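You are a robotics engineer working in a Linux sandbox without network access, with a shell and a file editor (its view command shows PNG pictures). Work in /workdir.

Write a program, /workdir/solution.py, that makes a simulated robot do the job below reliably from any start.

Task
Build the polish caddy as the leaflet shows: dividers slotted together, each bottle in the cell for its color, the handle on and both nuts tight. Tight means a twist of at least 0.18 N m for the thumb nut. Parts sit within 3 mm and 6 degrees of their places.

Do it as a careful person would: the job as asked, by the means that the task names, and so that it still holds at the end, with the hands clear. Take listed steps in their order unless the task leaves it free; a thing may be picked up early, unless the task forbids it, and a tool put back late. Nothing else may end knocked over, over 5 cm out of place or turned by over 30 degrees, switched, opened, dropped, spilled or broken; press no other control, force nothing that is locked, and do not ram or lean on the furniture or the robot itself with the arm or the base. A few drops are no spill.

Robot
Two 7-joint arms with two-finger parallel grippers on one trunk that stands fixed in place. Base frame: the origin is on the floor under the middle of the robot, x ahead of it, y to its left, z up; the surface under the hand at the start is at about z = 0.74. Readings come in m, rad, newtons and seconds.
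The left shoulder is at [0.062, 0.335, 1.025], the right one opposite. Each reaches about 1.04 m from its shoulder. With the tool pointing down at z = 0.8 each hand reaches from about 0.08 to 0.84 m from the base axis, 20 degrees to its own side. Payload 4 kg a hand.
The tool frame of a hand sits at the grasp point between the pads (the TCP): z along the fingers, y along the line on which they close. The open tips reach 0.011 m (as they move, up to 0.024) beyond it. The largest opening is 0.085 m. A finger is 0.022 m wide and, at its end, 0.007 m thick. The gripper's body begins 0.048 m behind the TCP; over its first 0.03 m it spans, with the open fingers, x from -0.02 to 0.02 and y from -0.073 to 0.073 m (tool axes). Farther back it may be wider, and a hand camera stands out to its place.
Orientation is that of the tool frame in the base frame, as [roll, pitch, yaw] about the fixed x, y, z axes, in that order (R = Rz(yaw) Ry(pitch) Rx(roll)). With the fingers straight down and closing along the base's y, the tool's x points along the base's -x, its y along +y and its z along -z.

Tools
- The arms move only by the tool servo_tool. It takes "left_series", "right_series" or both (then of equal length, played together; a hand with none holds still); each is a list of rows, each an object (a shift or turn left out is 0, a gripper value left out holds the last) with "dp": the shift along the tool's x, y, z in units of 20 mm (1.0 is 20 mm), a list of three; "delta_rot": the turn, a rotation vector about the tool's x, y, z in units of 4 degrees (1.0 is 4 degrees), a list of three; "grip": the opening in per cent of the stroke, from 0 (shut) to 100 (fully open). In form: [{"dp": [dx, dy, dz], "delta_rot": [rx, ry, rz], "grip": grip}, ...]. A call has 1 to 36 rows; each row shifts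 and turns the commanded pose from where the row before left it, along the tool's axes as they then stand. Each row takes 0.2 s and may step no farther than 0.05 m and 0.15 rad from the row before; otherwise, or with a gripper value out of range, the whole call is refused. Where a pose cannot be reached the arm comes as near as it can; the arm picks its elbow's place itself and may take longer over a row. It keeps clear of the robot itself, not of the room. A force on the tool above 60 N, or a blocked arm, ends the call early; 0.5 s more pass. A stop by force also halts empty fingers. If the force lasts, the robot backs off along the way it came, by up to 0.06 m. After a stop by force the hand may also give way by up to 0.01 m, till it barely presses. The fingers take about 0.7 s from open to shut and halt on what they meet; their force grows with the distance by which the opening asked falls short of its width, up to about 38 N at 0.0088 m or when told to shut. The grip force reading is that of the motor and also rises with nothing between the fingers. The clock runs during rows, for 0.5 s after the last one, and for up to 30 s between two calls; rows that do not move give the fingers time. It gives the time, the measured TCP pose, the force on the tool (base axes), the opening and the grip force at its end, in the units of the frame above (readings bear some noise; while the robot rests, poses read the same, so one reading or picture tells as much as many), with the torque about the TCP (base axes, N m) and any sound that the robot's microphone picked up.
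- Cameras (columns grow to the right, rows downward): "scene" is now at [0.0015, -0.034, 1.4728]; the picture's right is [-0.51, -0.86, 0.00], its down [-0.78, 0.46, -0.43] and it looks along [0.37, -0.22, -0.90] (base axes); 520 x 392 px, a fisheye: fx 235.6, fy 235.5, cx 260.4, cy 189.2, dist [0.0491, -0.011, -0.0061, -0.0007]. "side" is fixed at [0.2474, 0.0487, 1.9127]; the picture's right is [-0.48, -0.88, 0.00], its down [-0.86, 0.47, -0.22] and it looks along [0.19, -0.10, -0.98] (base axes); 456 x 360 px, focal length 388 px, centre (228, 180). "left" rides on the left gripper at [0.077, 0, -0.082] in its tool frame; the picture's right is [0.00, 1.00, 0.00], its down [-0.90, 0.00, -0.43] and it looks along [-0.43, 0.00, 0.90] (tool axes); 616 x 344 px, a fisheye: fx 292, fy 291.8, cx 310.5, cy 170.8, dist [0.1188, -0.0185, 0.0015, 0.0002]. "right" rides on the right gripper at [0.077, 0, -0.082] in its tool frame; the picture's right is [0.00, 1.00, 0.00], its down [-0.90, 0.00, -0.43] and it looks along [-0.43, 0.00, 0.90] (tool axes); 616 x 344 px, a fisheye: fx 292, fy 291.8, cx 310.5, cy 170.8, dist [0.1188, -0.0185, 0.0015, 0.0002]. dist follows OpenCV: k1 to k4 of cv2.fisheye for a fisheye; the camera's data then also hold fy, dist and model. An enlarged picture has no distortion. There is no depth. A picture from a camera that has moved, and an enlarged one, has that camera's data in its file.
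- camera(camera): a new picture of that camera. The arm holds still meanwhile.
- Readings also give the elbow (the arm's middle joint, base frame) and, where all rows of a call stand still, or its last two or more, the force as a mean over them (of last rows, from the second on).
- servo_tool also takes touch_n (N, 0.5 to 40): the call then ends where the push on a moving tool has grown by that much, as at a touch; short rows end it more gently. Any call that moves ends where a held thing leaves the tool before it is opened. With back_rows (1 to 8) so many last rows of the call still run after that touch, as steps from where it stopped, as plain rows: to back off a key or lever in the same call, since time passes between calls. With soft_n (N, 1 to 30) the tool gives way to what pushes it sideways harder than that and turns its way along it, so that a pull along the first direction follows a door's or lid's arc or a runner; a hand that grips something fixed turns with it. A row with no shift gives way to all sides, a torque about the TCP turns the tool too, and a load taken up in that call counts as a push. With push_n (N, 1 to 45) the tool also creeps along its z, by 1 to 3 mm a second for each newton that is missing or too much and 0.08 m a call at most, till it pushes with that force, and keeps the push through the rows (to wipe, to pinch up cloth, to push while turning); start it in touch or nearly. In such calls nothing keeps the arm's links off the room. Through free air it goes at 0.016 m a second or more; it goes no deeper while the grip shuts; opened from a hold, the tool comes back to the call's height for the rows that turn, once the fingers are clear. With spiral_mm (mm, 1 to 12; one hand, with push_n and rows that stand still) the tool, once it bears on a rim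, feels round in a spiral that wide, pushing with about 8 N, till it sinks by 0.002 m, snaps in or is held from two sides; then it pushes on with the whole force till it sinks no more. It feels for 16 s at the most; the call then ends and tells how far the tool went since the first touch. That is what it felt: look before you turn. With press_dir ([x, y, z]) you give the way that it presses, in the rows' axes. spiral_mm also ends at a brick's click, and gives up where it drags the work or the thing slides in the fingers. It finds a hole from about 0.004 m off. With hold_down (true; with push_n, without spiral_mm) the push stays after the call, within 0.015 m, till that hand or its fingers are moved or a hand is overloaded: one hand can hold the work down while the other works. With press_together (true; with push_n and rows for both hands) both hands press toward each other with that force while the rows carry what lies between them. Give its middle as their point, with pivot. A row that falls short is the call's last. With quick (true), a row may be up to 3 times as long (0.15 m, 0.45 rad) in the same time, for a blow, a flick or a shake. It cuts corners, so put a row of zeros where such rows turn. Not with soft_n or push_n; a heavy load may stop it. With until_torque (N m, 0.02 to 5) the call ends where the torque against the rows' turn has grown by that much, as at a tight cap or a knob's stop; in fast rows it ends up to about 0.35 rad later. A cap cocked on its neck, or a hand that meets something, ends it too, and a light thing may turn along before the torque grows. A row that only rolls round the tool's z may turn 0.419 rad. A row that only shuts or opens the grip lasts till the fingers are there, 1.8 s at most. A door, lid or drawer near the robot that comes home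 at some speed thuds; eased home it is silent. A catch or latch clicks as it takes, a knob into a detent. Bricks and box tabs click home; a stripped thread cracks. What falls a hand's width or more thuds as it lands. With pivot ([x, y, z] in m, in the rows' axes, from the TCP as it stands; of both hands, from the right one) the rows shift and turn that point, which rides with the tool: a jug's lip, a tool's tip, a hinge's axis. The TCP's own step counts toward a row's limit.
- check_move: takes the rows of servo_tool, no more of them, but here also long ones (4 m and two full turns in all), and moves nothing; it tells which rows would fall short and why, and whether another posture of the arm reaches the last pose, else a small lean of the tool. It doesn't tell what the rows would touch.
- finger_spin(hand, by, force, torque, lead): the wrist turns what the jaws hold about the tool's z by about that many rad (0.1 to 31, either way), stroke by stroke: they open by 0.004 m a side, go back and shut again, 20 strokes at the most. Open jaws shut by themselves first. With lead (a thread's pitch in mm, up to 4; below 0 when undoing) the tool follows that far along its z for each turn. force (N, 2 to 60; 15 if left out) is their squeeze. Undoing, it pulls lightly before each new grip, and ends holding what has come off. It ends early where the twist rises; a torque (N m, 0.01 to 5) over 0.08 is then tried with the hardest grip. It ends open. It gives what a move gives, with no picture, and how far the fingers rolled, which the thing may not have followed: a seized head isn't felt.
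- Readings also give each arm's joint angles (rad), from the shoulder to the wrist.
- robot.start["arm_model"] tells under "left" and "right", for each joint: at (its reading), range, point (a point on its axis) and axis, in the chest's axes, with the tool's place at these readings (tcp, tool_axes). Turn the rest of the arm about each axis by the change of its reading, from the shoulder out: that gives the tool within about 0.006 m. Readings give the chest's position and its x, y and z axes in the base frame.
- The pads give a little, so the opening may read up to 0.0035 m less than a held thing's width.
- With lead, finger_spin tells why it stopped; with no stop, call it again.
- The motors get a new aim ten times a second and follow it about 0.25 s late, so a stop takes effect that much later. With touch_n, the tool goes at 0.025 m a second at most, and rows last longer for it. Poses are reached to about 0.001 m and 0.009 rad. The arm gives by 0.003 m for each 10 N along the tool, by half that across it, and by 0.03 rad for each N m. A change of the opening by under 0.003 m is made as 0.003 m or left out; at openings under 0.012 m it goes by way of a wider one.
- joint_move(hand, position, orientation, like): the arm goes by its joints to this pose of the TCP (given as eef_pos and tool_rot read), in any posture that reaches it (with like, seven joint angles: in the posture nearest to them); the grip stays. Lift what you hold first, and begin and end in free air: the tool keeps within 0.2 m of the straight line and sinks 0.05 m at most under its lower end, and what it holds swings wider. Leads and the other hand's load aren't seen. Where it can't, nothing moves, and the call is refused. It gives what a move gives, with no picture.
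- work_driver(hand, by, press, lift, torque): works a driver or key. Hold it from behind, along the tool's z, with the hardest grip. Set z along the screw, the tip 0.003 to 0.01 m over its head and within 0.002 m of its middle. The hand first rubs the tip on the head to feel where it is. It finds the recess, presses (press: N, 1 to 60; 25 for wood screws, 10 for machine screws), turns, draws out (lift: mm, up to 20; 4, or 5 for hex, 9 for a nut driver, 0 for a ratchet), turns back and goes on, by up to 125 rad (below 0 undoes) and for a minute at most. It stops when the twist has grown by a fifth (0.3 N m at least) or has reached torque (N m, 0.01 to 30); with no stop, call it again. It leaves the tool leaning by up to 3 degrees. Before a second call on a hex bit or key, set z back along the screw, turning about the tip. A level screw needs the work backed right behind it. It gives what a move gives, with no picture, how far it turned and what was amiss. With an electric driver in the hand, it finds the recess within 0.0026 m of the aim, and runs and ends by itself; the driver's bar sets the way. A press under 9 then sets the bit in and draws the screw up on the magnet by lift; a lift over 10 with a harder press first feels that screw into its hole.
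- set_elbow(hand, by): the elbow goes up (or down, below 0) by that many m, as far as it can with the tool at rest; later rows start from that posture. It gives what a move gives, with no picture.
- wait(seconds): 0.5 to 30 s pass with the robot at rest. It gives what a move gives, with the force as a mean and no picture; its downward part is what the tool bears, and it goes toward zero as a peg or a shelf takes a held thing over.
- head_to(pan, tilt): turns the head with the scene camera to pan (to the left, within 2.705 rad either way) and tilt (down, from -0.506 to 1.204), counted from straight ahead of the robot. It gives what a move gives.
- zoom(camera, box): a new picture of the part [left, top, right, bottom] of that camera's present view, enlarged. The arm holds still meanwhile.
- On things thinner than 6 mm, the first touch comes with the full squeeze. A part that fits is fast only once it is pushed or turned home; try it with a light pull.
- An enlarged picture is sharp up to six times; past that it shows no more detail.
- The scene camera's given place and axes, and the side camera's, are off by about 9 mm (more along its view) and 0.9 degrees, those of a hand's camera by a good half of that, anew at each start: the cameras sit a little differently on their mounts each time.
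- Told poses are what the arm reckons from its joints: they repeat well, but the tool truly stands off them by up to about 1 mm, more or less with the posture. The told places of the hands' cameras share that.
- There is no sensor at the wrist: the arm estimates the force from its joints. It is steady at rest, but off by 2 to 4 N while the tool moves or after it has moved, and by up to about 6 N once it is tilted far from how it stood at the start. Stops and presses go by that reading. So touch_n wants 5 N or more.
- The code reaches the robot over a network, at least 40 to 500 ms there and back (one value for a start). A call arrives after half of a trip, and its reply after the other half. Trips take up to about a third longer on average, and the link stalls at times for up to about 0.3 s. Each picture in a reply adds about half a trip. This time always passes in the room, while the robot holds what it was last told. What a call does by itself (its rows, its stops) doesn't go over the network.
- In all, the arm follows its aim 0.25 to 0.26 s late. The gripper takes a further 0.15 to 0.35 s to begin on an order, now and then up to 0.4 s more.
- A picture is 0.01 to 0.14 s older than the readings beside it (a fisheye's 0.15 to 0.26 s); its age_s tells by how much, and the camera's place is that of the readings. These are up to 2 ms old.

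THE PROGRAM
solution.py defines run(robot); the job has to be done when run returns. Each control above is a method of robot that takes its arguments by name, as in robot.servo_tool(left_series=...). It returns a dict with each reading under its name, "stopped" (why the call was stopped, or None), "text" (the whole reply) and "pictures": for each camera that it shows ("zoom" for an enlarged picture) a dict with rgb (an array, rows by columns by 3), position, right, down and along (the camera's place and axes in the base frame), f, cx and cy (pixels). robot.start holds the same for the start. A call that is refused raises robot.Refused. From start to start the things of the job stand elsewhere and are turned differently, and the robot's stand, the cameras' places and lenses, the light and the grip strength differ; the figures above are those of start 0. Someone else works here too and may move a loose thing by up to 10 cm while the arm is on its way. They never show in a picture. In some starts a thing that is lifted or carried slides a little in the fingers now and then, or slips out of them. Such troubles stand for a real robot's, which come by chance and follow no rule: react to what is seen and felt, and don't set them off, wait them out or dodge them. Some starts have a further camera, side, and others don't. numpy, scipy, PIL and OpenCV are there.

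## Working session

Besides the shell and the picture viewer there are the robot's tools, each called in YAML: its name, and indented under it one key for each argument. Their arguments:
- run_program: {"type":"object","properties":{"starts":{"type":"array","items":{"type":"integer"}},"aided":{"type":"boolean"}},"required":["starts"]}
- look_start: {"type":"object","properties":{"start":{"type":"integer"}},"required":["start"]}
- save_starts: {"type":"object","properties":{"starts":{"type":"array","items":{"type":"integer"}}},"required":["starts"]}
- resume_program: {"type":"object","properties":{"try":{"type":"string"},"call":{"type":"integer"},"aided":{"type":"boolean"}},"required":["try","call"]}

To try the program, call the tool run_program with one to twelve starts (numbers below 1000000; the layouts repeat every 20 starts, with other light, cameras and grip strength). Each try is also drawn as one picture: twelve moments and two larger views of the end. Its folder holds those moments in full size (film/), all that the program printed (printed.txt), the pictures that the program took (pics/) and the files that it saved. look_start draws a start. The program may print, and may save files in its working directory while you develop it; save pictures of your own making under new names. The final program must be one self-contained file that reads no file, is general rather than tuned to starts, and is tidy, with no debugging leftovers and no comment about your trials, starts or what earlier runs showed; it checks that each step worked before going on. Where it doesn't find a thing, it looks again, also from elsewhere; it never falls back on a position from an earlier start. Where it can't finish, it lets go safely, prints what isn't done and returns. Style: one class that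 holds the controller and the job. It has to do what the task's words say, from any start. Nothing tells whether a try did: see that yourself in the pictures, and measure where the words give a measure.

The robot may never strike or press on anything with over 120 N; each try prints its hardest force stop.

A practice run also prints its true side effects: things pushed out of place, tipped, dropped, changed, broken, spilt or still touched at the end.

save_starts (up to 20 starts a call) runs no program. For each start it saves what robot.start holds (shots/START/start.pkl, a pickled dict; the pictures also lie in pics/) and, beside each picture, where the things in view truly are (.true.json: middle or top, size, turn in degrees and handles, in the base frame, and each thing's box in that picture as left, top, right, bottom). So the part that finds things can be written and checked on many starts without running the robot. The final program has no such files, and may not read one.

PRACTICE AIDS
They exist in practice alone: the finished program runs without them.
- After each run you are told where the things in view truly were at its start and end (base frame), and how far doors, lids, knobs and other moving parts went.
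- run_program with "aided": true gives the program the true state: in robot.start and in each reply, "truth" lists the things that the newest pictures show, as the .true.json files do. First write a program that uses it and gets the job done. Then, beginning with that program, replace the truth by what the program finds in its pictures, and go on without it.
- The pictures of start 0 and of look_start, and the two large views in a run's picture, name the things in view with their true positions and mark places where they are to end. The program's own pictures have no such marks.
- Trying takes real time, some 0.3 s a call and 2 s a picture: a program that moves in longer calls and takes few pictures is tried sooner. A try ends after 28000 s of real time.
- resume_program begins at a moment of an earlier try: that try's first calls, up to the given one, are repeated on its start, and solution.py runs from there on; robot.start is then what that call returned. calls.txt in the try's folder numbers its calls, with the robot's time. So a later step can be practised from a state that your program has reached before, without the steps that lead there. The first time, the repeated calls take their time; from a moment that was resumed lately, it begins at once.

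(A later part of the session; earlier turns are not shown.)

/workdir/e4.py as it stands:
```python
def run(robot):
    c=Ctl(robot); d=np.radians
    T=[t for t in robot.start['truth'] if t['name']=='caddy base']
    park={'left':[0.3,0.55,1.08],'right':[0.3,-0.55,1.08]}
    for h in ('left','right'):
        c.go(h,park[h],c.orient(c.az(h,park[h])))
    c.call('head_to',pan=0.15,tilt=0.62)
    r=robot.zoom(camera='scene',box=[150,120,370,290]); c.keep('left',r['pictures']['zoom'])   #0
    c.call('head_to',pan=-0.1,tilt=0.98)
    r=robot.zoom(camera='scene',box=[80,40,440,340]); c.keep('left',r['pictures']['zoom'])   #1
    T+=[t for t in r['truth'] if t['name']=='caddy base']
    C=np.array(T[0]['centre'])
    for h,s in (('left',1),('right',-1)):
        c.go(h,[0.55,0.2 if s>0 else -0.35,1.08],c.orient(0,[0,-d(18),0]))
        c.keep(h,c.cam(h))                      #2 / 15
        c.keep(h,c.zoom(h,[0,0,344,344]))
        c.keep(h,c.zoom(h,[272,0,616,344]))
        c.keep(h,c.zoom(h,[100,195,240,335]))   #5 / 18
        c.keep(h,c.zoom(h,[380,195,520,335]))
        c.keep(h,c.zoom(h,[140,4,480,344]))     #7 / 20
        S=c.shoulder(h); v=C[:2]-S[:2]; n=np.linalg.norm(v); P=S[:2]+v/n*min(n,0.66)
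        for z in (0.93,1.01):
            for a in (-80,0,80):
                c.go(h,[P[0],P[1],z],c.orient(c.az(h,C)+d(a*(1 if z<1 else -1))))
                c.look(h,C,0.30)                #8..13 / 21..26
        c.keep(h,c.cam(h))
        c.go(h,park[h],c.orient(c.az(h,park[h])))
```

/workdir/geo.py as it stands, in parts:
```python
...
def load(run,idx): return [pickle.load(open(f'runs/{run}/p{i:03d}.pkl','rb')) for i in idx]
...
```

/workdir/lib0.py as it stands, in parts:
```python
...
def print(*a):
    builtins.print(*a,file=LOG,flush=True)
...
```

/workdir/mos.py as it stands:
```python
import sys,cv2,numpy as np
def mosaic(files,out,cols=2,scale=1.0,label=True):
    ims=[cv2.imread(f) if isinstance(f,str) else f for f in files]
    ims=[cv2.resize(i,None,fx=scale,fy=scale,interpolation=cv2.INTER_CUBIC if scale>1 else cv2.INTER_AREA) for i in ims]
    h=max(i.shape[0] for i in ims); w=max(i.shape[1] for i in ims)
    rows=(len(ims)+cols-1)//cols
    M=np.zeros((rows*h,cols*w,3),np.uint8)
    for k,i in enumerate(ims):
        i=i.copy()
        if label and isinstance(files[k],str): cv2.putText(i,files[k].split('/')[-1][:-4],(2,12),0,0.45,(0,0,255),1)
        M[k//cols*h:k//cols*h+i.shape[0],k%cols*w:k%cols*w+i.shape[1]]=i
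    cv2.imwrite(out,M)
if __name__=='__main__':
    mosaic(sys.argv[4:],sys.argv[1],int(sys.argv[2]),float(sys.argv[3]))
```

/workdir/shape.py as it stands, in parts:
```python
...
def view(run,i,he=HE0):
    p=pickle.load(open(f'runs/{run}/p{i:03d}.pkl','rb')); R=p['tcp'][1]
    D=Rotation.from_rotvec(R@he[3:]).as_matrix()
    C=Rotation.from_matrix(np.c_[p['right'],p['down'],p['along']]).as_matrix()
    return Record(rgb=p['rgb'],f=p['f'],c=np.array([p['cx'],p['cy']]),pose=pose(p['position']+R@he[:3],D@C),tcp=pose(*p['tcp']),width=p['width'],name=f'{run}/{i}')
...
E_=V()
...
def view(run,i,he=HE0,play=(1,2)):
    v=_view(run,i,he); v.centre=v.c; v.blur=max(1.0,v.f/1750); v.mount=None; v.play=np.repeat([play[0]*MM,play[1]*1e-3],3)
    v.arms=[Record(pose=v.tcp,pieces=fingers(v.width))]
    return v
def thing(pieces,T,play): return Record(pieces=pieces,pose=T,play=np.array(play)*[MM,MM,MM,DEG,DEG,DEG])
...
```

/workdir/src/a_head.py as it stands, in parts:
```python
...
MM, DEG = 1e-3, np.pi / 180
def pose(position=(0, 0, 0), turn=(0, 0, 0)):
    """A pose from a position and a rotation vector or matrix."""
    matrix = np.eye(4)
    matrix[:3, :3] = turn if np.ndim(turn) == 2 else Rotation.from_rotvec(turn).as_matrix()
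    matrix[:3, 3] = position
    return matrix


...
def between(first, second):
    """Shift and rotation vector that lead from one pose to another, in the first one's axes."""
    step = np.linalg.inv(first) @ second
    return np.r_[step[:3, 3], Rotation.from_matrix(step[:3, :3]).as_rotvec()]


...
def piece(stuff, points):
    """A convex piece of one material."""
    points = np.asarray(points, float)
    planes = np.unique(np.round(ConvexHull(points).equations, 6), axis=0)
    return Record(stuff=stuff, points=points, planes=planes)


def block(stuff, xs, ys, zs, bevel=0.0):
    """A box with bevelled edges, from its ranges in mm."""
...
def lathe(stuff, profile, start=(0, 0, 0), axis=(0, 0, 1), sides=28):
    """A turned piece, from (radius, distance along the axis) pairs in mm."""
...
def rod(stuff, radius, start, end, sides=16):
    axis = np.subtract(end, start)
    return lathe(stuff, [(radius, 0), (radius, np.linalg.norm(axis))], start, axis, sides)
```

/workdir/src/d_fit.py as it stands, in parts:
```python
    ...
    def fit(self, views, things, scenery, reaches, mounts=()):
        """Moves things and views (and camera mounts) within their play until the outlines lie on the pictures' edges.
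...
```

View /workdir/v/a.png

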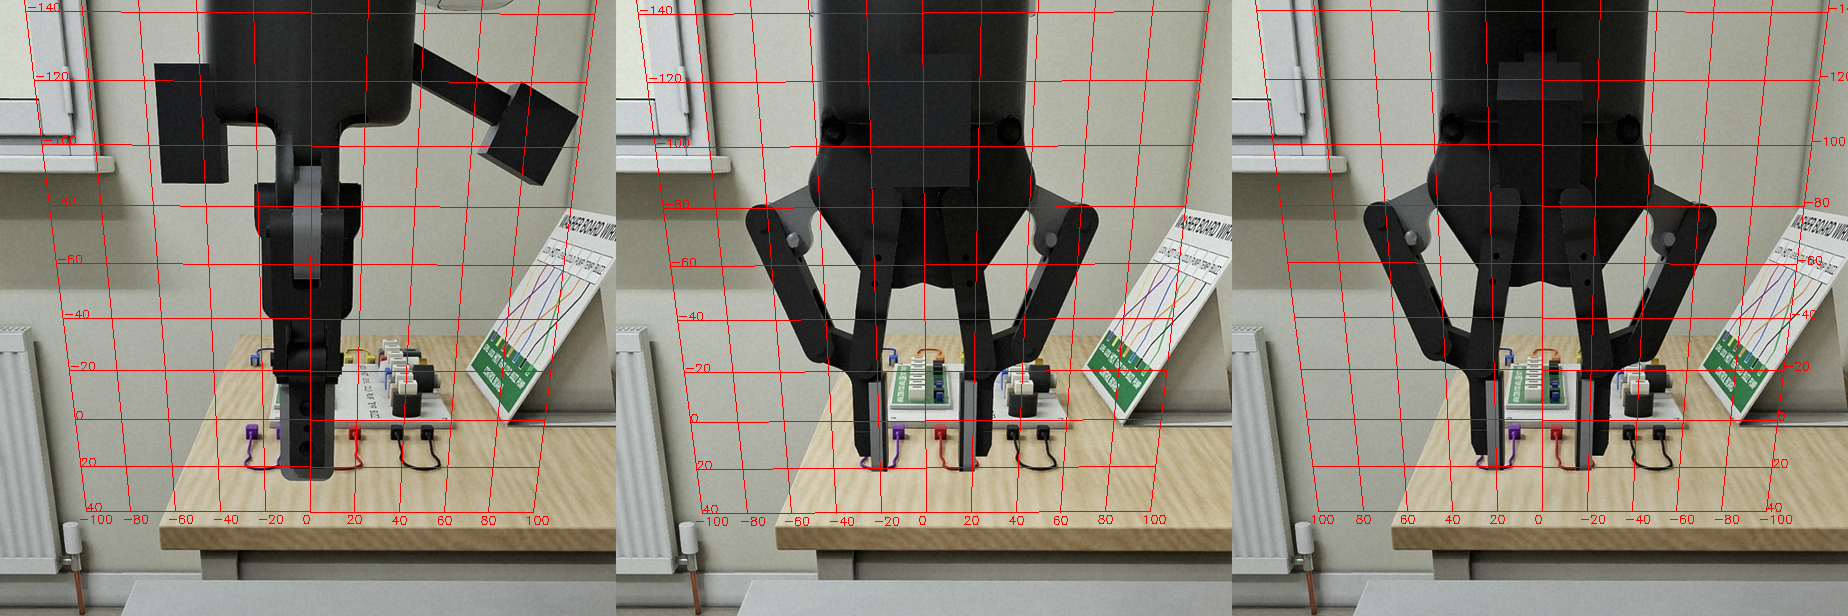

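```bash
cd /workdir
cat > src/b_parts.py <<'E'


def base_pieces():
    """Marble plate with its walnut frame and two studs; x runs along it, the front is at -y."""
    pieces = [block("marble", (-168, 168), (-47.5, 47.5), (0, 14), 0.5)]
    for side in (-1, 1):
        pieces.append(block("walnut", (-107.5, 107.5), (43.5 * side, 47.5 * side), (14, 38), 0.4))
        pieces.append(block("walnut", (103.5 * side, 107.5 * side), (-43.5, 43.5), (14, 38), 0.4))
        for ends in ((-103.5, -62), (-58, -22), (-18, 18), (22, 58), (62, 103.5)):
            pieces.append(block("walnut", ends, (38.7 * side, 43.5 * side), (14, 38), 0.4))
        for ends in ((-38.5, -2), (2, 38.5)):
            pieces.append(block("walnut", (98.6 * side, 103.5 * side), ends, (14, 38), 0.4))
        pieces.append(lathe("brass", [(2.9, 14), (2.9, 30), (1.9, 31)], (150 * side, 0, 0)))
    return pieces


def rack_pieces():
    rails = [block("beech", (-105, 105), (row + 2 * side, row + 8 * side), (8, 20), 0.4)
             for row in (-50, 0, 50) for side in (-1, 1)]
    return [block("beech", (-110, 110), (-70, 70), (0, 8), 0.4)] + rails


def strip_pieces():
    pegs = [rod("beech", 3, (x, 0, 8), (x, 0, 20)) for x in (-150, 150)]
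    return [block("beech", (-170, 170), (-25, 25), (0, 8), 0.4)] + pegs


def long_divider_pieces():
    pieces = [block("birch", (-103, 103), (-1.5, 1.5), (0, 19))]
    for left, right in ((-103, -62), (-58, -22), (-18, 18), (22, 58), (62, 103)):
        corners = [(left, 19), (right, 19), (left, 35.5), (right, 35.5),
                   (left + 1.8 * (left > -100), 38), (right - 1.8 * (right < 100), 38)]
        pieces.append(piece("birch", [np.array([x, y, z]) * MM for x, z in corners for y in (-1.5, 1.5)]))
    return pieces


def short_divider_pieces():
    legs = [block("birch", (2 * side, 43 * side), (-1.5, 1.5), (0, 19)) for side in (-1, 1)]
    return legs + [block("birch", (-43, 43), (-1.5, 1.5), (19, 38))]


def bottle_pieces(colour):
    return [lathe(colour, [(13.5, 0), (15.8, 1.2), (16.5, 3.5), (16.5, 34), (14.5, 38), (8.6, 42)]),
            lathe("brass", [(8.6, 42), (8.6, 47)]), lathe(colour, [(8.6, 47), (8, 76), (7, 77)])]


def handle_pieces():
    pieces = [lathe("walnut", [(7, -50), (8.9, -48), (8.9, 48), (7, 50)], (0, 0, 125), (1, 0, 0))]
    bend = [(96 + 20 * np.cos(a), 105 + 20 * np.sin(a)) for a in np.linspace(0, np.pi / 2, 4)]
    line = np.array([(x, 0, z) for x, z in [(116, 4)] + bend + [(50, 125)]])
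    for side in (-1, 1):
        pieces.append(block("brass", (110.3 * side, 163.5 * side), (-10.9, 10.9), (0, 4), 0.3))
        pieces += [rod("brass", 2.8, a * (side, 1, 1), b * (side, 1, 1)) for a, b in zip(line, line[1:])]
    return pieces


def nut_pieces():
    return [lathe("brass", [(7.8, 0), (7.8, 5)]), lathe("brass", [(12.3, 5), (13.3, 6), (13.3, 15), (12.3, 16)])]
E
cat > t11.py <<'E'
from shape import *
import json
B=base_pieces()
NOM=pose((0.077,0,-0.0824),Rotation.from_matrix(np.array([[0,1,0],[-0.9029,0,-0.4298],[-0.4298,0,0.9029]]).T).as_matrix())
for s in range(10):
    tr=json.load(open(f'shots/{s}/pics/000_scene.true.json'))['things']; tr=[t for t in tr if t['name']=='caddy base']
    if not tr: continue
    c=tr[0]['centre']
    for hand,ids,fi in (('left',range(8,14),(5,6)),('right',range(21,27),(18,19))):
      line=f'{s} {hand:5s}'
      for mode in ('told','eef'):
        vs=[view(f'007_start{s}',i,he=np.zeros(6),play=(0.5,1.5)) for i in ids]
        if mode=='eef':
            for v in vs: v.pose=v.tcp@NOM
        M=Record(pose=np.eye(4),play=np.repeat([6*MM,0.01],3))
        for v in vs: v.mount=M
        p0=[v.pose.copy() for v in vs]
        C=thing(B,pose((c[0]+0.006,c[1]-0.006,0.74),(0,0,(tr[0]['yaw']+2)*DEG)),(20,20,0,0,0,5))
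        E_.fit(vs,[C],[],np.array([16,10,6,3,1.5,0.8])*MM,[M])
        d=np.array([between(a@M.pose,v.pose) for a,v in zip(p0,vs)])
        # where a point near the finger tips appears, relative to the tool
        tip=np.array([0,0,0.02]); 
        line+=f' | {mode} m={C.match:.2f} err {((C.pose[:2,3]-c[:2])*1e3).round(1)} M {(between(np.eye(4),M.pose)*1e3).round(1)} rms {(d[:,:3].std()*1e3):.2f} {(d[:,3:].std()*1e3):.2f}'
        if mode=='eef': pickle.dump(NOM@M.pose,open(f'v/mount_{s}_{hand}.pkl','wb'))
        else: pickle.dump(M.pose,open(f'v/mtold_{s}_{hand}.pkl','wb'))
      print(line)
E
time python3 t11.py
```

```text
0 left  | told m=0.88 err [ 0.3 -0.6] M [-2.5  3.7 -8.   4.5 -3.7 -1.5] rms 0.08 0.20 | eef m=0.86 err [ 0.1 -0.8] M [-2.5  4.  -8.1  4.1 -3.7 -1.4] rms 0.11 0.52
0 right | told m=0.80 err [-0.4 -1.5] M [ 1.3  2.4  2.2 -0.7 -0.8 -1.1] rms 0.14 0.36 | eef m=0.80 err [-0.3 -0.3] M [ 1.3  2.2  2.5 -1.9 -1.7 -1.3] rms 0.21 0.70
1 left  | told m=0.78 err [0.4 0.1] M [ 3.2 -0.8  9.6  4.8 -5.2 -2.8] rms 0.39 1.02 | eef m=0.78 err [ 0.4 -0.2] M [ 3.3 -0.8  9.7  4.  -5.1 -2.9] rms 0.37 0.93
1 right | told m=0.87 err [ 0.7 -0.7] M [ 0.5  3.  -0.2 -4.1  3.1  0.9] rms 0.33 0.63 | eef m=0.87 err [ 0.5 -0.3] M [ 0.7  3.1  0.3 -4.3  2.4  0.4] rms 0.28 0.58
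2 left  | told m=0.82 err [ 0.7 -1. ] M [  0.4  -2.7   3.   -1.  -10.2  -5.5] rms 0.14 0.46 | eef m=0.80 err [ 1.  -0.9] M [-0.1 -3.1  2.9 -2.7 -8.8 -4.5] rms 0.21 0.59
2 right | told m=0.88 err [-0.6  0.1] M [ 1.   5.5 10.8  0.3  0.3 -0.8] rms 0.14 0.27 | eef m=0.88 err [ 0.3 -0. ] M [ 0.9  5.2 10.8 -1.7 -0.1 -1.1] rms 0.20 0.72
3 left  | told m=0.78 err [-0.3  0.2] M [-2.6  0.6 -0.8 10.7  2.9  1.3] rms 0.31 0.73 | eef m=0.79 err [-0.4  0.3] M [-2.4  0.7 -0.6 10.4  2.   0.9] rms 0.33 0.61
3 right | told m=0.89 err [-0.3  0.8] M [-2.4  4.5 -2.7 -1.2  4.7  2. ] rms 0.34 0.85 | eef m=0.90 err [ 0.5 -0. ] M [-2.2  4.7 -2.3 -1.   4.1  1.7] rms 0.25 0.75
4 left  | told m=0.82 err [-0.1  0.8] M [-3.5 -1.2 -1.1  7.8  1.7  1. ] rms 0.09 0.63 | eef m=0.82 err [-0.1  0.6] M [-3.1 -1.1 -1.4  7.   0.2  0.6] rms 0.11 0.55
4 right | told m=0.88 err [-0.7  1.9] M [-5.7 -1.7 -1.   3.9  4.7  3.2] rms 0.28 0.56 | eef m=0.88 err [-0.   0.4] M [-5.3 -1.4 -0.9  3.9  3.8  2.6] rms 0.25 0.45
5 left  | told m=0.78 err [0.1 0.2] M [ 0.1  0.6 -1.  -0.4 -2.8 -1.6] rms 0.11 0.44 | eef m=0.78 err [-0.1  0.1] M [-0.   0.7 -1.2 -1.1 -3.2 -1.9] rms 0.18 0.61
5 right | told m=0.79 err [-1.2  0.3] M [ -0.4  -4.1 -13.5   0.3  11.5   5.4] rms 0.24 0.36 | eef m=0.79 err [0.1 0.7] M [ -0.8  -4.2 -12.9   0.   11.5   5.8] rms 0.25 0.64
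6 left  | told m=0.88 err [2.1 0.8] M [-1.   2.4 -4.7 -1.1 -3.9 -1.9] rms 0.32 0.72 | eef m=0.87 err [2.3 0.8] M [-1.   2.6 -4.4 -1.4 -3.6 -2. ] rms 0.28 0.64
6 right | told m=0.85 err [1.  0.6] M [-2.7  0.   0.1  3.9 -4.3 -2.8] rms 0.26 0.93 | eef m=0.87 err [0.6 0.3] M [-2.8 -0.1  0.4  3.6 -3.9 -2.5] rms 0.26 0.90
7 left  | told m=0.91 err [ 0.6 -1. ] M [-4.4  1.3  1.4 -3.9 -5.8 -2.3] rms 0.15 0.41 | eef m=0.91 err [ 0.8 -1.3] M [-4.   1.4  1.6 -4.3 -6.1 -2.3] rms 0.19 0.49
7 right | told m=0.88 err [ 0.  -0.5] M [-2.1  3.9 10.1  5.9  4.6  1.9] rms 0.16 0.42 | eef m=0.88 err [-0.4  0.2] M [-2.2  3.8 10.5  5.1  4.6  2. ] rms 0.12 0.50
8 left  | told m=0.88 err [-0.  1.] M [-6.7 -3.6 -0.5 -5.6 -2.5  0.1] rms 0.26 0.52 | eef m=0.85 err [0.  0.9] M [-6.8 -3.8 -0.2 -6.9 -1.   0.6] rms 0.11 0.39
8 right | told m=0.83 err [0.7 0. ] M [ 5.4 -0.3  3.6  0.2  1.8 -0.7] rms 0.19 0.44 | eef m=0.85 err [ 0.2 -0. ] M [ 5.5 -0.7  4.  -1.4  2.  -0.5] rms 0.18 0.39
9 left  | told m=0.87 err [ 1.1 -0.7] M [-2.5  2.1  3.2  7.  -5.3 -2.7] rms 0.15 0.33 | eef m=0.86 err [ 0.7 -0.5] M [-2.4  2.1  3.3  7.1 -5.1 -2.6] rms 0.16 0.48
9 right | told m=0.86 err [-1.3  0.1] M [-0.2  2.  -3.4  3.4  6.   2.4] rms 0.13 0.31 | eef m=0.87 err [-0.3 -0.1] M [-0.1  1.8 -3.2  2.2  6.6  2.7] rms 0.22 0.55
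real	0m19.929s
user	0m38.463s
sys	0m0.344s
```

```bash
cd /workdir && ls && cat src/a_head.py src/b_parts.py src/d_fit.py
```

```text
e1.py
e10.py
e2.py
e3.py
e4.py
e5.py
e6.py
e7.py
e8.py
e9.py
geo.py
he0.npy
he0b.npy
lib0.py
mos.py
pics
runs
shape.py
shots
solution.py
src
start0
t1.py
t10.py
t11.py
t2.py
t3.py
t4.py
t5.py
t6.py
t7.py
t8.py
t9.py
v
"""Builds the polish caddy: dividers, bottles by colour, handle, two thumb nuts.

Every part is known as a few convex pieces. A part is located by fitting the outline of these
pieces to enlarged pictures; a held part is fitted together with the base that takes it, and the
hand is corrected until the two line up. Lengths are in metres, poses are 4 x 4 matrices.
"""
from types import SimpleNamespace as Record

import cv2
import numpy as np
from scipy.ndimage import gaussian_filter1d
from scipy.optimize import linear_sum_assignment
from scipy.spatial import ConvexHull
from scipy.spatial.transform import Rotation

MM, DEG = 1e-3, np.pi / 180


def pose(position=(0, 0, 0), turn=(0, 0, 0)):
    """A pose from a position and a rotation vector or matrix."""
    matrix = np.eye(4)
    matrix[:3, :3] = turn if np.ndim(turn) == 2 else Rotation.from_rotvec(turn).as_matrix()
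    matrix[:3, 3] = position
    return matrix


def place(frame, points):
    return np.asarray(points, float) @ frame[:3, :3].T + frame[:3, 3]


def between(first, second):
    """Shift and rotation vector that lead from one pose to another, in the first one's axes."""
    step = np.linalg.inv(first) @ second
    return np.r_[step[:3, 3], Rotation.from_matrix(step[:3, :3]).as_rotvec()]


def wrap(angle, period=2 * np.pi):
    return (angle + period / 2) % period - period / 2


def bearing(vector):
    return np.arctan2(vector[1], vector[0])


def piece(stuff, points):
    """A convex piece of one material."""
    points = np.asarray(points, float)
    planes = np.unique(np.round(ConvexHull(points).equations, 6), axis=0)
    return Record(stuff=stuff, points=points, planes=planes)


def block(stuff, xs, ys, zs, bevel=0.0):
    """A box with bevelled edges, from its ranges in mm."""
    ends = np.sort([xs, ys, zs], axis=1)
    inset = [bevel * (1 - np.eye(3)[k]) for k in range(3 if bevel else 1)]
    corners = [ends[[0, 1, 2], side] + (1 - 2 * np.array(side)) * cut
               for side in np.ndindex(2, 2, 2) for cut in inset]
    return piece(stuff, np.array(corners) * MM)


def lathe(stuff, profile, start=(0, 0, 0), axis=(0, 0, 1), sides=28):
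    """A turned piece, from (radius, distance along the axis) pairs in mm."""
    axis = np.array(axis) / np.linalg.norm(axis)
    across = np.linalg.svd(axis[None])[2][1:]
    angles = np.arange(sides) * 2 * np.pi / sides
    ring = np.c_[np.cos(angles), np.sin(angles)] @ across
    return piece(stuff, np.vstack([start + radius * ring + along * axis for radius, along in profile]) * MM)


def rod(stuff, radius, start, end, sides=16):
    axis = np.subtract(end, start)
    return lathe(stuff, [(radius, 0), (radius, np.linalg.norm(axis))], start, axis, sides)


def base_pieces():
    """Marble plate with its walnut frame and two studs; x runs along it, the front is at -y."""
    pieces = [block("marble", (-168, 168), (-47.5, 47.5), (0, 14), 0.5)]
    for side in (-1, 1):
        pieces.append(block("walnut", (-107.5, 107.5), (43.5 * side, 47.5 * side), (14, 38), 0.4))
        pieces.append(block("walnut", (103.5 * side, 107.5 * side), (-43.5, 43.5), (14, 38), 0.4))
        for ends in ((-103.5, -62), (-58, -22), (-18, 18), (22, 58), (62, 103.5)):
            pieces.append(block("walnut", ends, (38.7 * side, 43.5 * side), (14, 38), 0.4))
        for ends in ((-38.5, -2), (2, 38.5)):
            pieces.append(block("walnut", (98.6 * side, 103.5 * side), ends, (14, 38), 0.4))
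        pieces.append(lathe("brass", [(2.9, 14), (2.9, 30), (1.9, 31)], (150 * side, 0, 0)))
    return pieces


def rack_pieces():
    rails = [block("beech", (-105, 105), (row + 2 * side, row + 8 * side), (8, 20), 0.4)
             for row in (-50, 0, 50) for side in (-1, 1)]
    return [block("beech", (-110, 110), (-70, 70), (0, 8), 0.4)] + rails


def strip_pieces():
    pegs = [rod("beech", 3, (x, 0, 8), (x, 0, 20)) for x in (-150, 150)]
    return [block("beech", (-170, 170), (-25, 25), (0, 8), 0.4)] + pegs


def long_divider_pieces():
    pieces = [block("birch", (-103, 103), (-1.5, 1.5), (0, 19))]
    for left, right in ((-103, -62), (-58, -22), (-18, 18), (22, 58), (62, 103)):
        corners = [(left, 19), (right, 19), (left, 35.5), (right, 35.5),
                   (left + 1.8 * (left > -100), 38), (right - 1.8 * (right < 100), 38)]
        pieces.append(piece("birch", [np.array([x, y, z]) * MM for x, z in corners for y in (-1.5, 1.5)]))
    return pieces


def short_divider_pieces():
    legs = [block("birch", (2 * side, 43 * side), (-1.5, 1.5), (0, 19)) for side in (-1, 1)]
    return legs + [block("birch", (-43, 43), (-1.5, 1.5), (19, 38))]


def bottle_pieces(colour):
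    return [lathe(colour, [(13.5, 0), (15.8, 1.2), (16.5, 3.5), (16.5, 34), (14.5, 38), (8.6, 42)]),
            lathe("brass", [(8.6, 42), (8.6, 47)]), lathe(colour, [(8.6, 47), (8, 76), (7, 77)])]


def handle_pieces():
    pieces = [lathe("walnut", [(7, -50), (8.9, -48), (8.9, 48), (7, 50)], (0, 0, 125), (1, 0, 0))]
    bend = [(96 + 20 * np.cos(a), 105 + 20 * np.sin(a)) for a in np.linspace(0, np.pi / 2, 4)]
    line = np.array([(x, 0, z) for x, z in [(116, 4)] + bend + [(50, 125)]])
    for side in (-1, 1):
        pieces.append(block("brass", (110.3 * side, 163.5 * side), (-10.9, 10.9), (0, 4), 0.3))
        pieces += [rod("brass", 2.8, a * (side, 1, 1), b * (side, 1, 1)) for a, b in zip(line, line[1:])]
    return pieces


def nut_pieces():
    return [lathe("brass", [(7.8, 0), (7.8, 5)]), lathe("brass", [(12.3, 5), (13.3, 6), (13.3, 15), (12.3, 16)])]

    # ---- Fitting models to pictures ----

    @staticmethod
    def pixels(view, points):
        """Picture positions and depths of base-frame points."""
        local = (np.asarray(points) - view.pose[:3, 3]) @ view.pose[:3, :3]
        return view.centre + view.f * local[..., :2] / np.maximum(local[..., 2:], 1e-3), local[..., 2]

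    @staticmethod
    def sample(image, uv):
        uv = np.asarray(uv, np.float32)
        return cv2.remap(image, uv[..., 0], uv[..., 1], cv2.INTER_LINEAR, borderMode=cv2.BORDER_REPLICATE)

    @staticmethod
    def tint(rgb):
        """Two hue measures and a damped brightness; their steps depend little on light and shadow."""
        return np.log(np.maximum(rgb, 0) + 12) @ TINT

    def solids(self, view, things):
        """The pieces of these things that reach into the picture."""
        found, size = [], view.rgb.shape[1::-1]
        for thing in things:
            for part in thing.pieces:
                uv, depth = self.pixels(view, place(thing.pose, part.points))
                low, high = uv.min(0), uv.max(0)
                if depth.max() > 0.01 and (high > 0).all() and (low < size).all():
                    found.append(Record(thing=thing, part=part, uv=uv, depth=depth, low=low, high=high))
        return found

    @staticmethod
    def nearest(view, uv, solids):
        """For each picture point the index of the solid seen there (-1 for the table) and its depth."""
        rays = np.c_[(uv - view.centre) / view.f, np.ones(len(uv))]
        depth = (TABLE - 2 * MM - view.pose[2, 3]) / np.minimum(rays @ view.pose[2, :3], -1e-3)
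        index = np.full(len(uv), -1)
        for k, solid in enumerate(solids):
            close = np.flatnonzero(((uv >= solid.low) & (uv <= solid.high)).all(1))
            if len(close):
                planes = solid.part.planes @ np.linalg.inv(solid.thing.pose) @ view.pose
                slope = rays[close] @ planes[:, :3].T
                cut = -planes[:, 3] / np.where(np.abs(slope) < 1e-9, 1e-9, slope)
                enter = np.where(slope < 0, cut, 0).max(1)
                hit = (enter < np.where(slope < 0, np.inf, cut).min(1)) & (enter < depth[close])
                depth[close[hit]], index[close[hit]] = enter[hit], k
        return index, depth

    def outline(self, view, things, scenery):
        """Visible points on the outlines of the things, with normals and the step in tint to expect."""
        solids = self.solids(view, things + scenery + view.arms)
        size, rows = np.array(view.rgb.shape[1::-1]), []
        for k, solid in enumerate(solids):
            owner = [i for i, thing in enumerate(things) if thing is solid.thing]
            if not owner or solid.depth.min() < 0.01:
                continue
            ring = cv2.convexHull(solid.uv.astype(np.float32), returnPoints=False)[:, 0]
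            a, b = ring, np.roll(ring, -1)
            sides = solid.uv[b] - solid.uv[a]
            lengths = np.linalg.norm(sides, axis=1) + 1e-9
            marks = np.r_[0, np.cumsum(lengths)]
            at = np.arange(1, marks[-1], min(4.0, marks[-1] / 24))
            side = np.searchsorted(marks, at, "right") - 1
            share = ((at - marks[side]) / lengths[side])[:, None]
            uv = solid.uv[a[side]] + share * sides[side]
            near, far = (1 - share) / solid.depth[a[side], None], share / solid.depth[b[side], None]
            points = (near * solid.part.points[a[side]] + far * solid.part.points[b[side]]) / (near + far)
            normals = sides[side] @ [[0, -1], [1, 0]] / lengths[side, None]
            row = np.c_[points, uv, normals, np.tile([owner[0], k], (len(at), 1)), 1 / (near + far)]
            rows.append(row[((uv > 4) & (uv < size - 5)).all(1)])
        rows = np.vstack(rows + [np.zeros((0, 10))])
        uv, normals, own = rows[:, 3:5], rows[:, 5:7], rows[:, 8].astype(int)
        index, depth = self.nearest(view, np.vstack([uv + d * normals for d in (-1, 1.5, 4)]), solids)
        inner, outer, beyond = index.reshape(3, -1)
        trust = np.where(depth.reshape(3, -1)[1] - rows[:, 9] < 3 * MM, 0.2, 1.0)  # edges in contact lie in shadow
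        stuffs = np.array([solid.part.stuff for solid in solids] + ["table"])
        tints = self.tint(np.array([COLOURS[stuff] for stuff in stuffs], float))
        step = tints[outer] - tints[own]
        keep = (inner == own) & (stuffs[outer] == stuffs[beyond]) & (stuffs[outer] != "robot")
        keep &= np.linalg.norm(step, axis=1) > 0.06
        return Record(points=rows[keep, :3], uv=uv[keep], normals=normals[keep], step=step[keep],
                      owner=rows[keep, 7].astype(int), trust=trust[keep], view=view)

    def profiles(self, edge, things, reach):
        """How well the picture shows the expected step at each offset along the outline's normals."""
        view = edge.view
        depth = np.median(self.pixels(view, self.spots(edge, things))[1])
        stride = max(0.5, reach * view.f / depth / 20)
        count = int(max(reach * view.f / depth, 2.5) / stride)
        width = max(view.blur, 0.8 * stride) / stride
        margin = int(3 * width) + 1
        offsets = np.arange(-count - margin, count + margin + 1) * stride
        image = cv2.GaussianBlur(view.rgb.astype(np.float32), (0, 0), max(0.6, 0.5 * stride))
        colours = self.sample(image, edge.uv[:, None] + edge.normals[:, None] * offsets[:, None])
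        wanted = edge.step / (edge.step ** 2).sum(1, keepdims=True)
        level = np.einsum("nsc,nc->ns", self.tint(colours), wanted)
        response = gaussian_filter1d(level, width, axis=1, order=1) * width * np.sqrt(2 * np.pi)
        return offsets[margin:-margin], response[:, margin:-margin]

    @staticmethod
    def spots(edge, things):
        poses = np.array([thing.pose for thing in things])[edge.owner]
        return np.einsum("nij,nj->ni", poses[:, :3, :3], edge.points) + poses[:, :3, 3]

    def slopes(self, edge, things):
        """Outline points in the base frame, their pixels, and how a shift moves those along the normals."""
        view, spots = edge.view, self.spots(edge, things)
        uv, depth = self.pixels(view, spots)
        lean = -(edge.normals * (uv - view.centre)).sum(1)
        return spots, uv, np.c_[edge.normals * view.f, lean] / depth[:, None] @ view.pose[:3, :3].T

    @staticmethod
    def leverage(frame, spots, slopes):
        """Pixel motion for each of the six small motions of a frame."""
        return np.hstack([slopes @ frame[:3, :3], np.cross(spots - frame[:3, 3], slopes) @ frame[:3, :3]])

    def match(self, edge, things, reach):
        """Sets, for each outline point, the picture edge that it belongs to and that edge's strength."""
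        offsets, response = self.profiles(edge, things, reach)
        peak = (response[:, 1:-1] >= response[:, :-2]) & (response[:, 1:-1] > response[:, 2:])
        merit = peak * np.minimum(response[:, 1:-1], 0.8) * (1 - 0.5 * (offsets[1:-1] / offsets[-1]) ** 2)
        best, rows = merit.argmax(1) + 1, np.arange(len(merit))
        before, top, after = (response[rows, best + k] for k in (-1, 0, 1))
        shift = np.clip(0.5 * (before - after) / np.minimum(before - 2 * top + after, -1e-9), -1, 1)
        edge.target = edge.uv + edge.normals * (offsets[best] + shift * (offsets[1] - offsets[0]))[:, None]
        edge.strength = np.clip(merit[rows, best - 1] / 0.3 - 0.3, 0, 1)

    def fit(self, views, things, scenery, reaches, mounts=()):
        """Moves things and views (and camera mounts) within their play until the outlines lie on the pictures' edges.

        Leaves in each thing the number of its outline points in view and the share of them that are matched.
        """
        items = things + views + list(mounts)
        starts = [item.pose.copy() for item in items]
        stiffness = np.concatenate([1 / np.maximum(item.play, 1e-7) ** 2 for item in items])
        own = np.zeros((len(items), 6))
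        for reach in reaches:
            edges = [edge for edge in (self.outline(view, things, scenery) for view in views) if len(edge.uv)]
            for edge in edges:
                self.match(edge, things, reach)
            for loosen in (1.0, 0.6, 0.35, 0.35):
                matrix, pull = np.diag(stiffness), -stiffness * own.ravel()
                for edge in edges:
                    spots, uv, slopes = self.slopes(edge, things)
                    scale = np.linalg.norm(slopes, axis=1)
                    edge.miss = ((edge.target - uv) * edge.normals).sum(1)
                    edge.noise = np.hypot(0.5 * edge.view.blur, 0.1 * MM * scale)
                    spread = np.hypot(edge.noise, 0.4 * loosen * reach * scale)
                    weight = edge.trust * edge.strength / (3 * spread) ** 2 / (1 + (edge.miss / spread) ** 2) ** 2
                    jacobian = np.zeros((len(uv), len(items), 6))
                    for k, item in enumerate(items):
                        if k < len(things):
                            jacobian[:, k] = self.leverage(item.pose, spots, slopes) * (edge.owner == k)[:, None]
                        elif item is edge.view or item is edge.view.mount:
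                            jacobian[:, k] = -self.leverage(edge.view.pose, spots, slopes)
                    jacobian = jacobian.reshape(len(uv), -1)
                    matrix += jacobian.T @ (jacobian * weight[:, None])
                    pull += jacobian.T @ (edge.miss * weight)
                own += np.linalg.solve(matrix, pull).reshape(-1, 6)
                for item, start, motion in zip(items, starts, own):
                    shared = sum(own[k] for k, other in enumerate(items) if other is getattr(item, "mount", None))
                    item.pose = start @ pose(*np.split(motion + shared, 2))
        for k, thing in enumerate(things):
            trust = [edge.trust * (edge.owner == k) for edge in edges]
            good = [edge.strength * (np.abs(edge.miss) < 3 * edge.noise) for edge in edges]
            thing.seen = sum(t.sum() for t in trust)
            thing.match = sum(t @ g for t, g in zip(trust, good)) / max(thing.seen, 1)
        return edges
```

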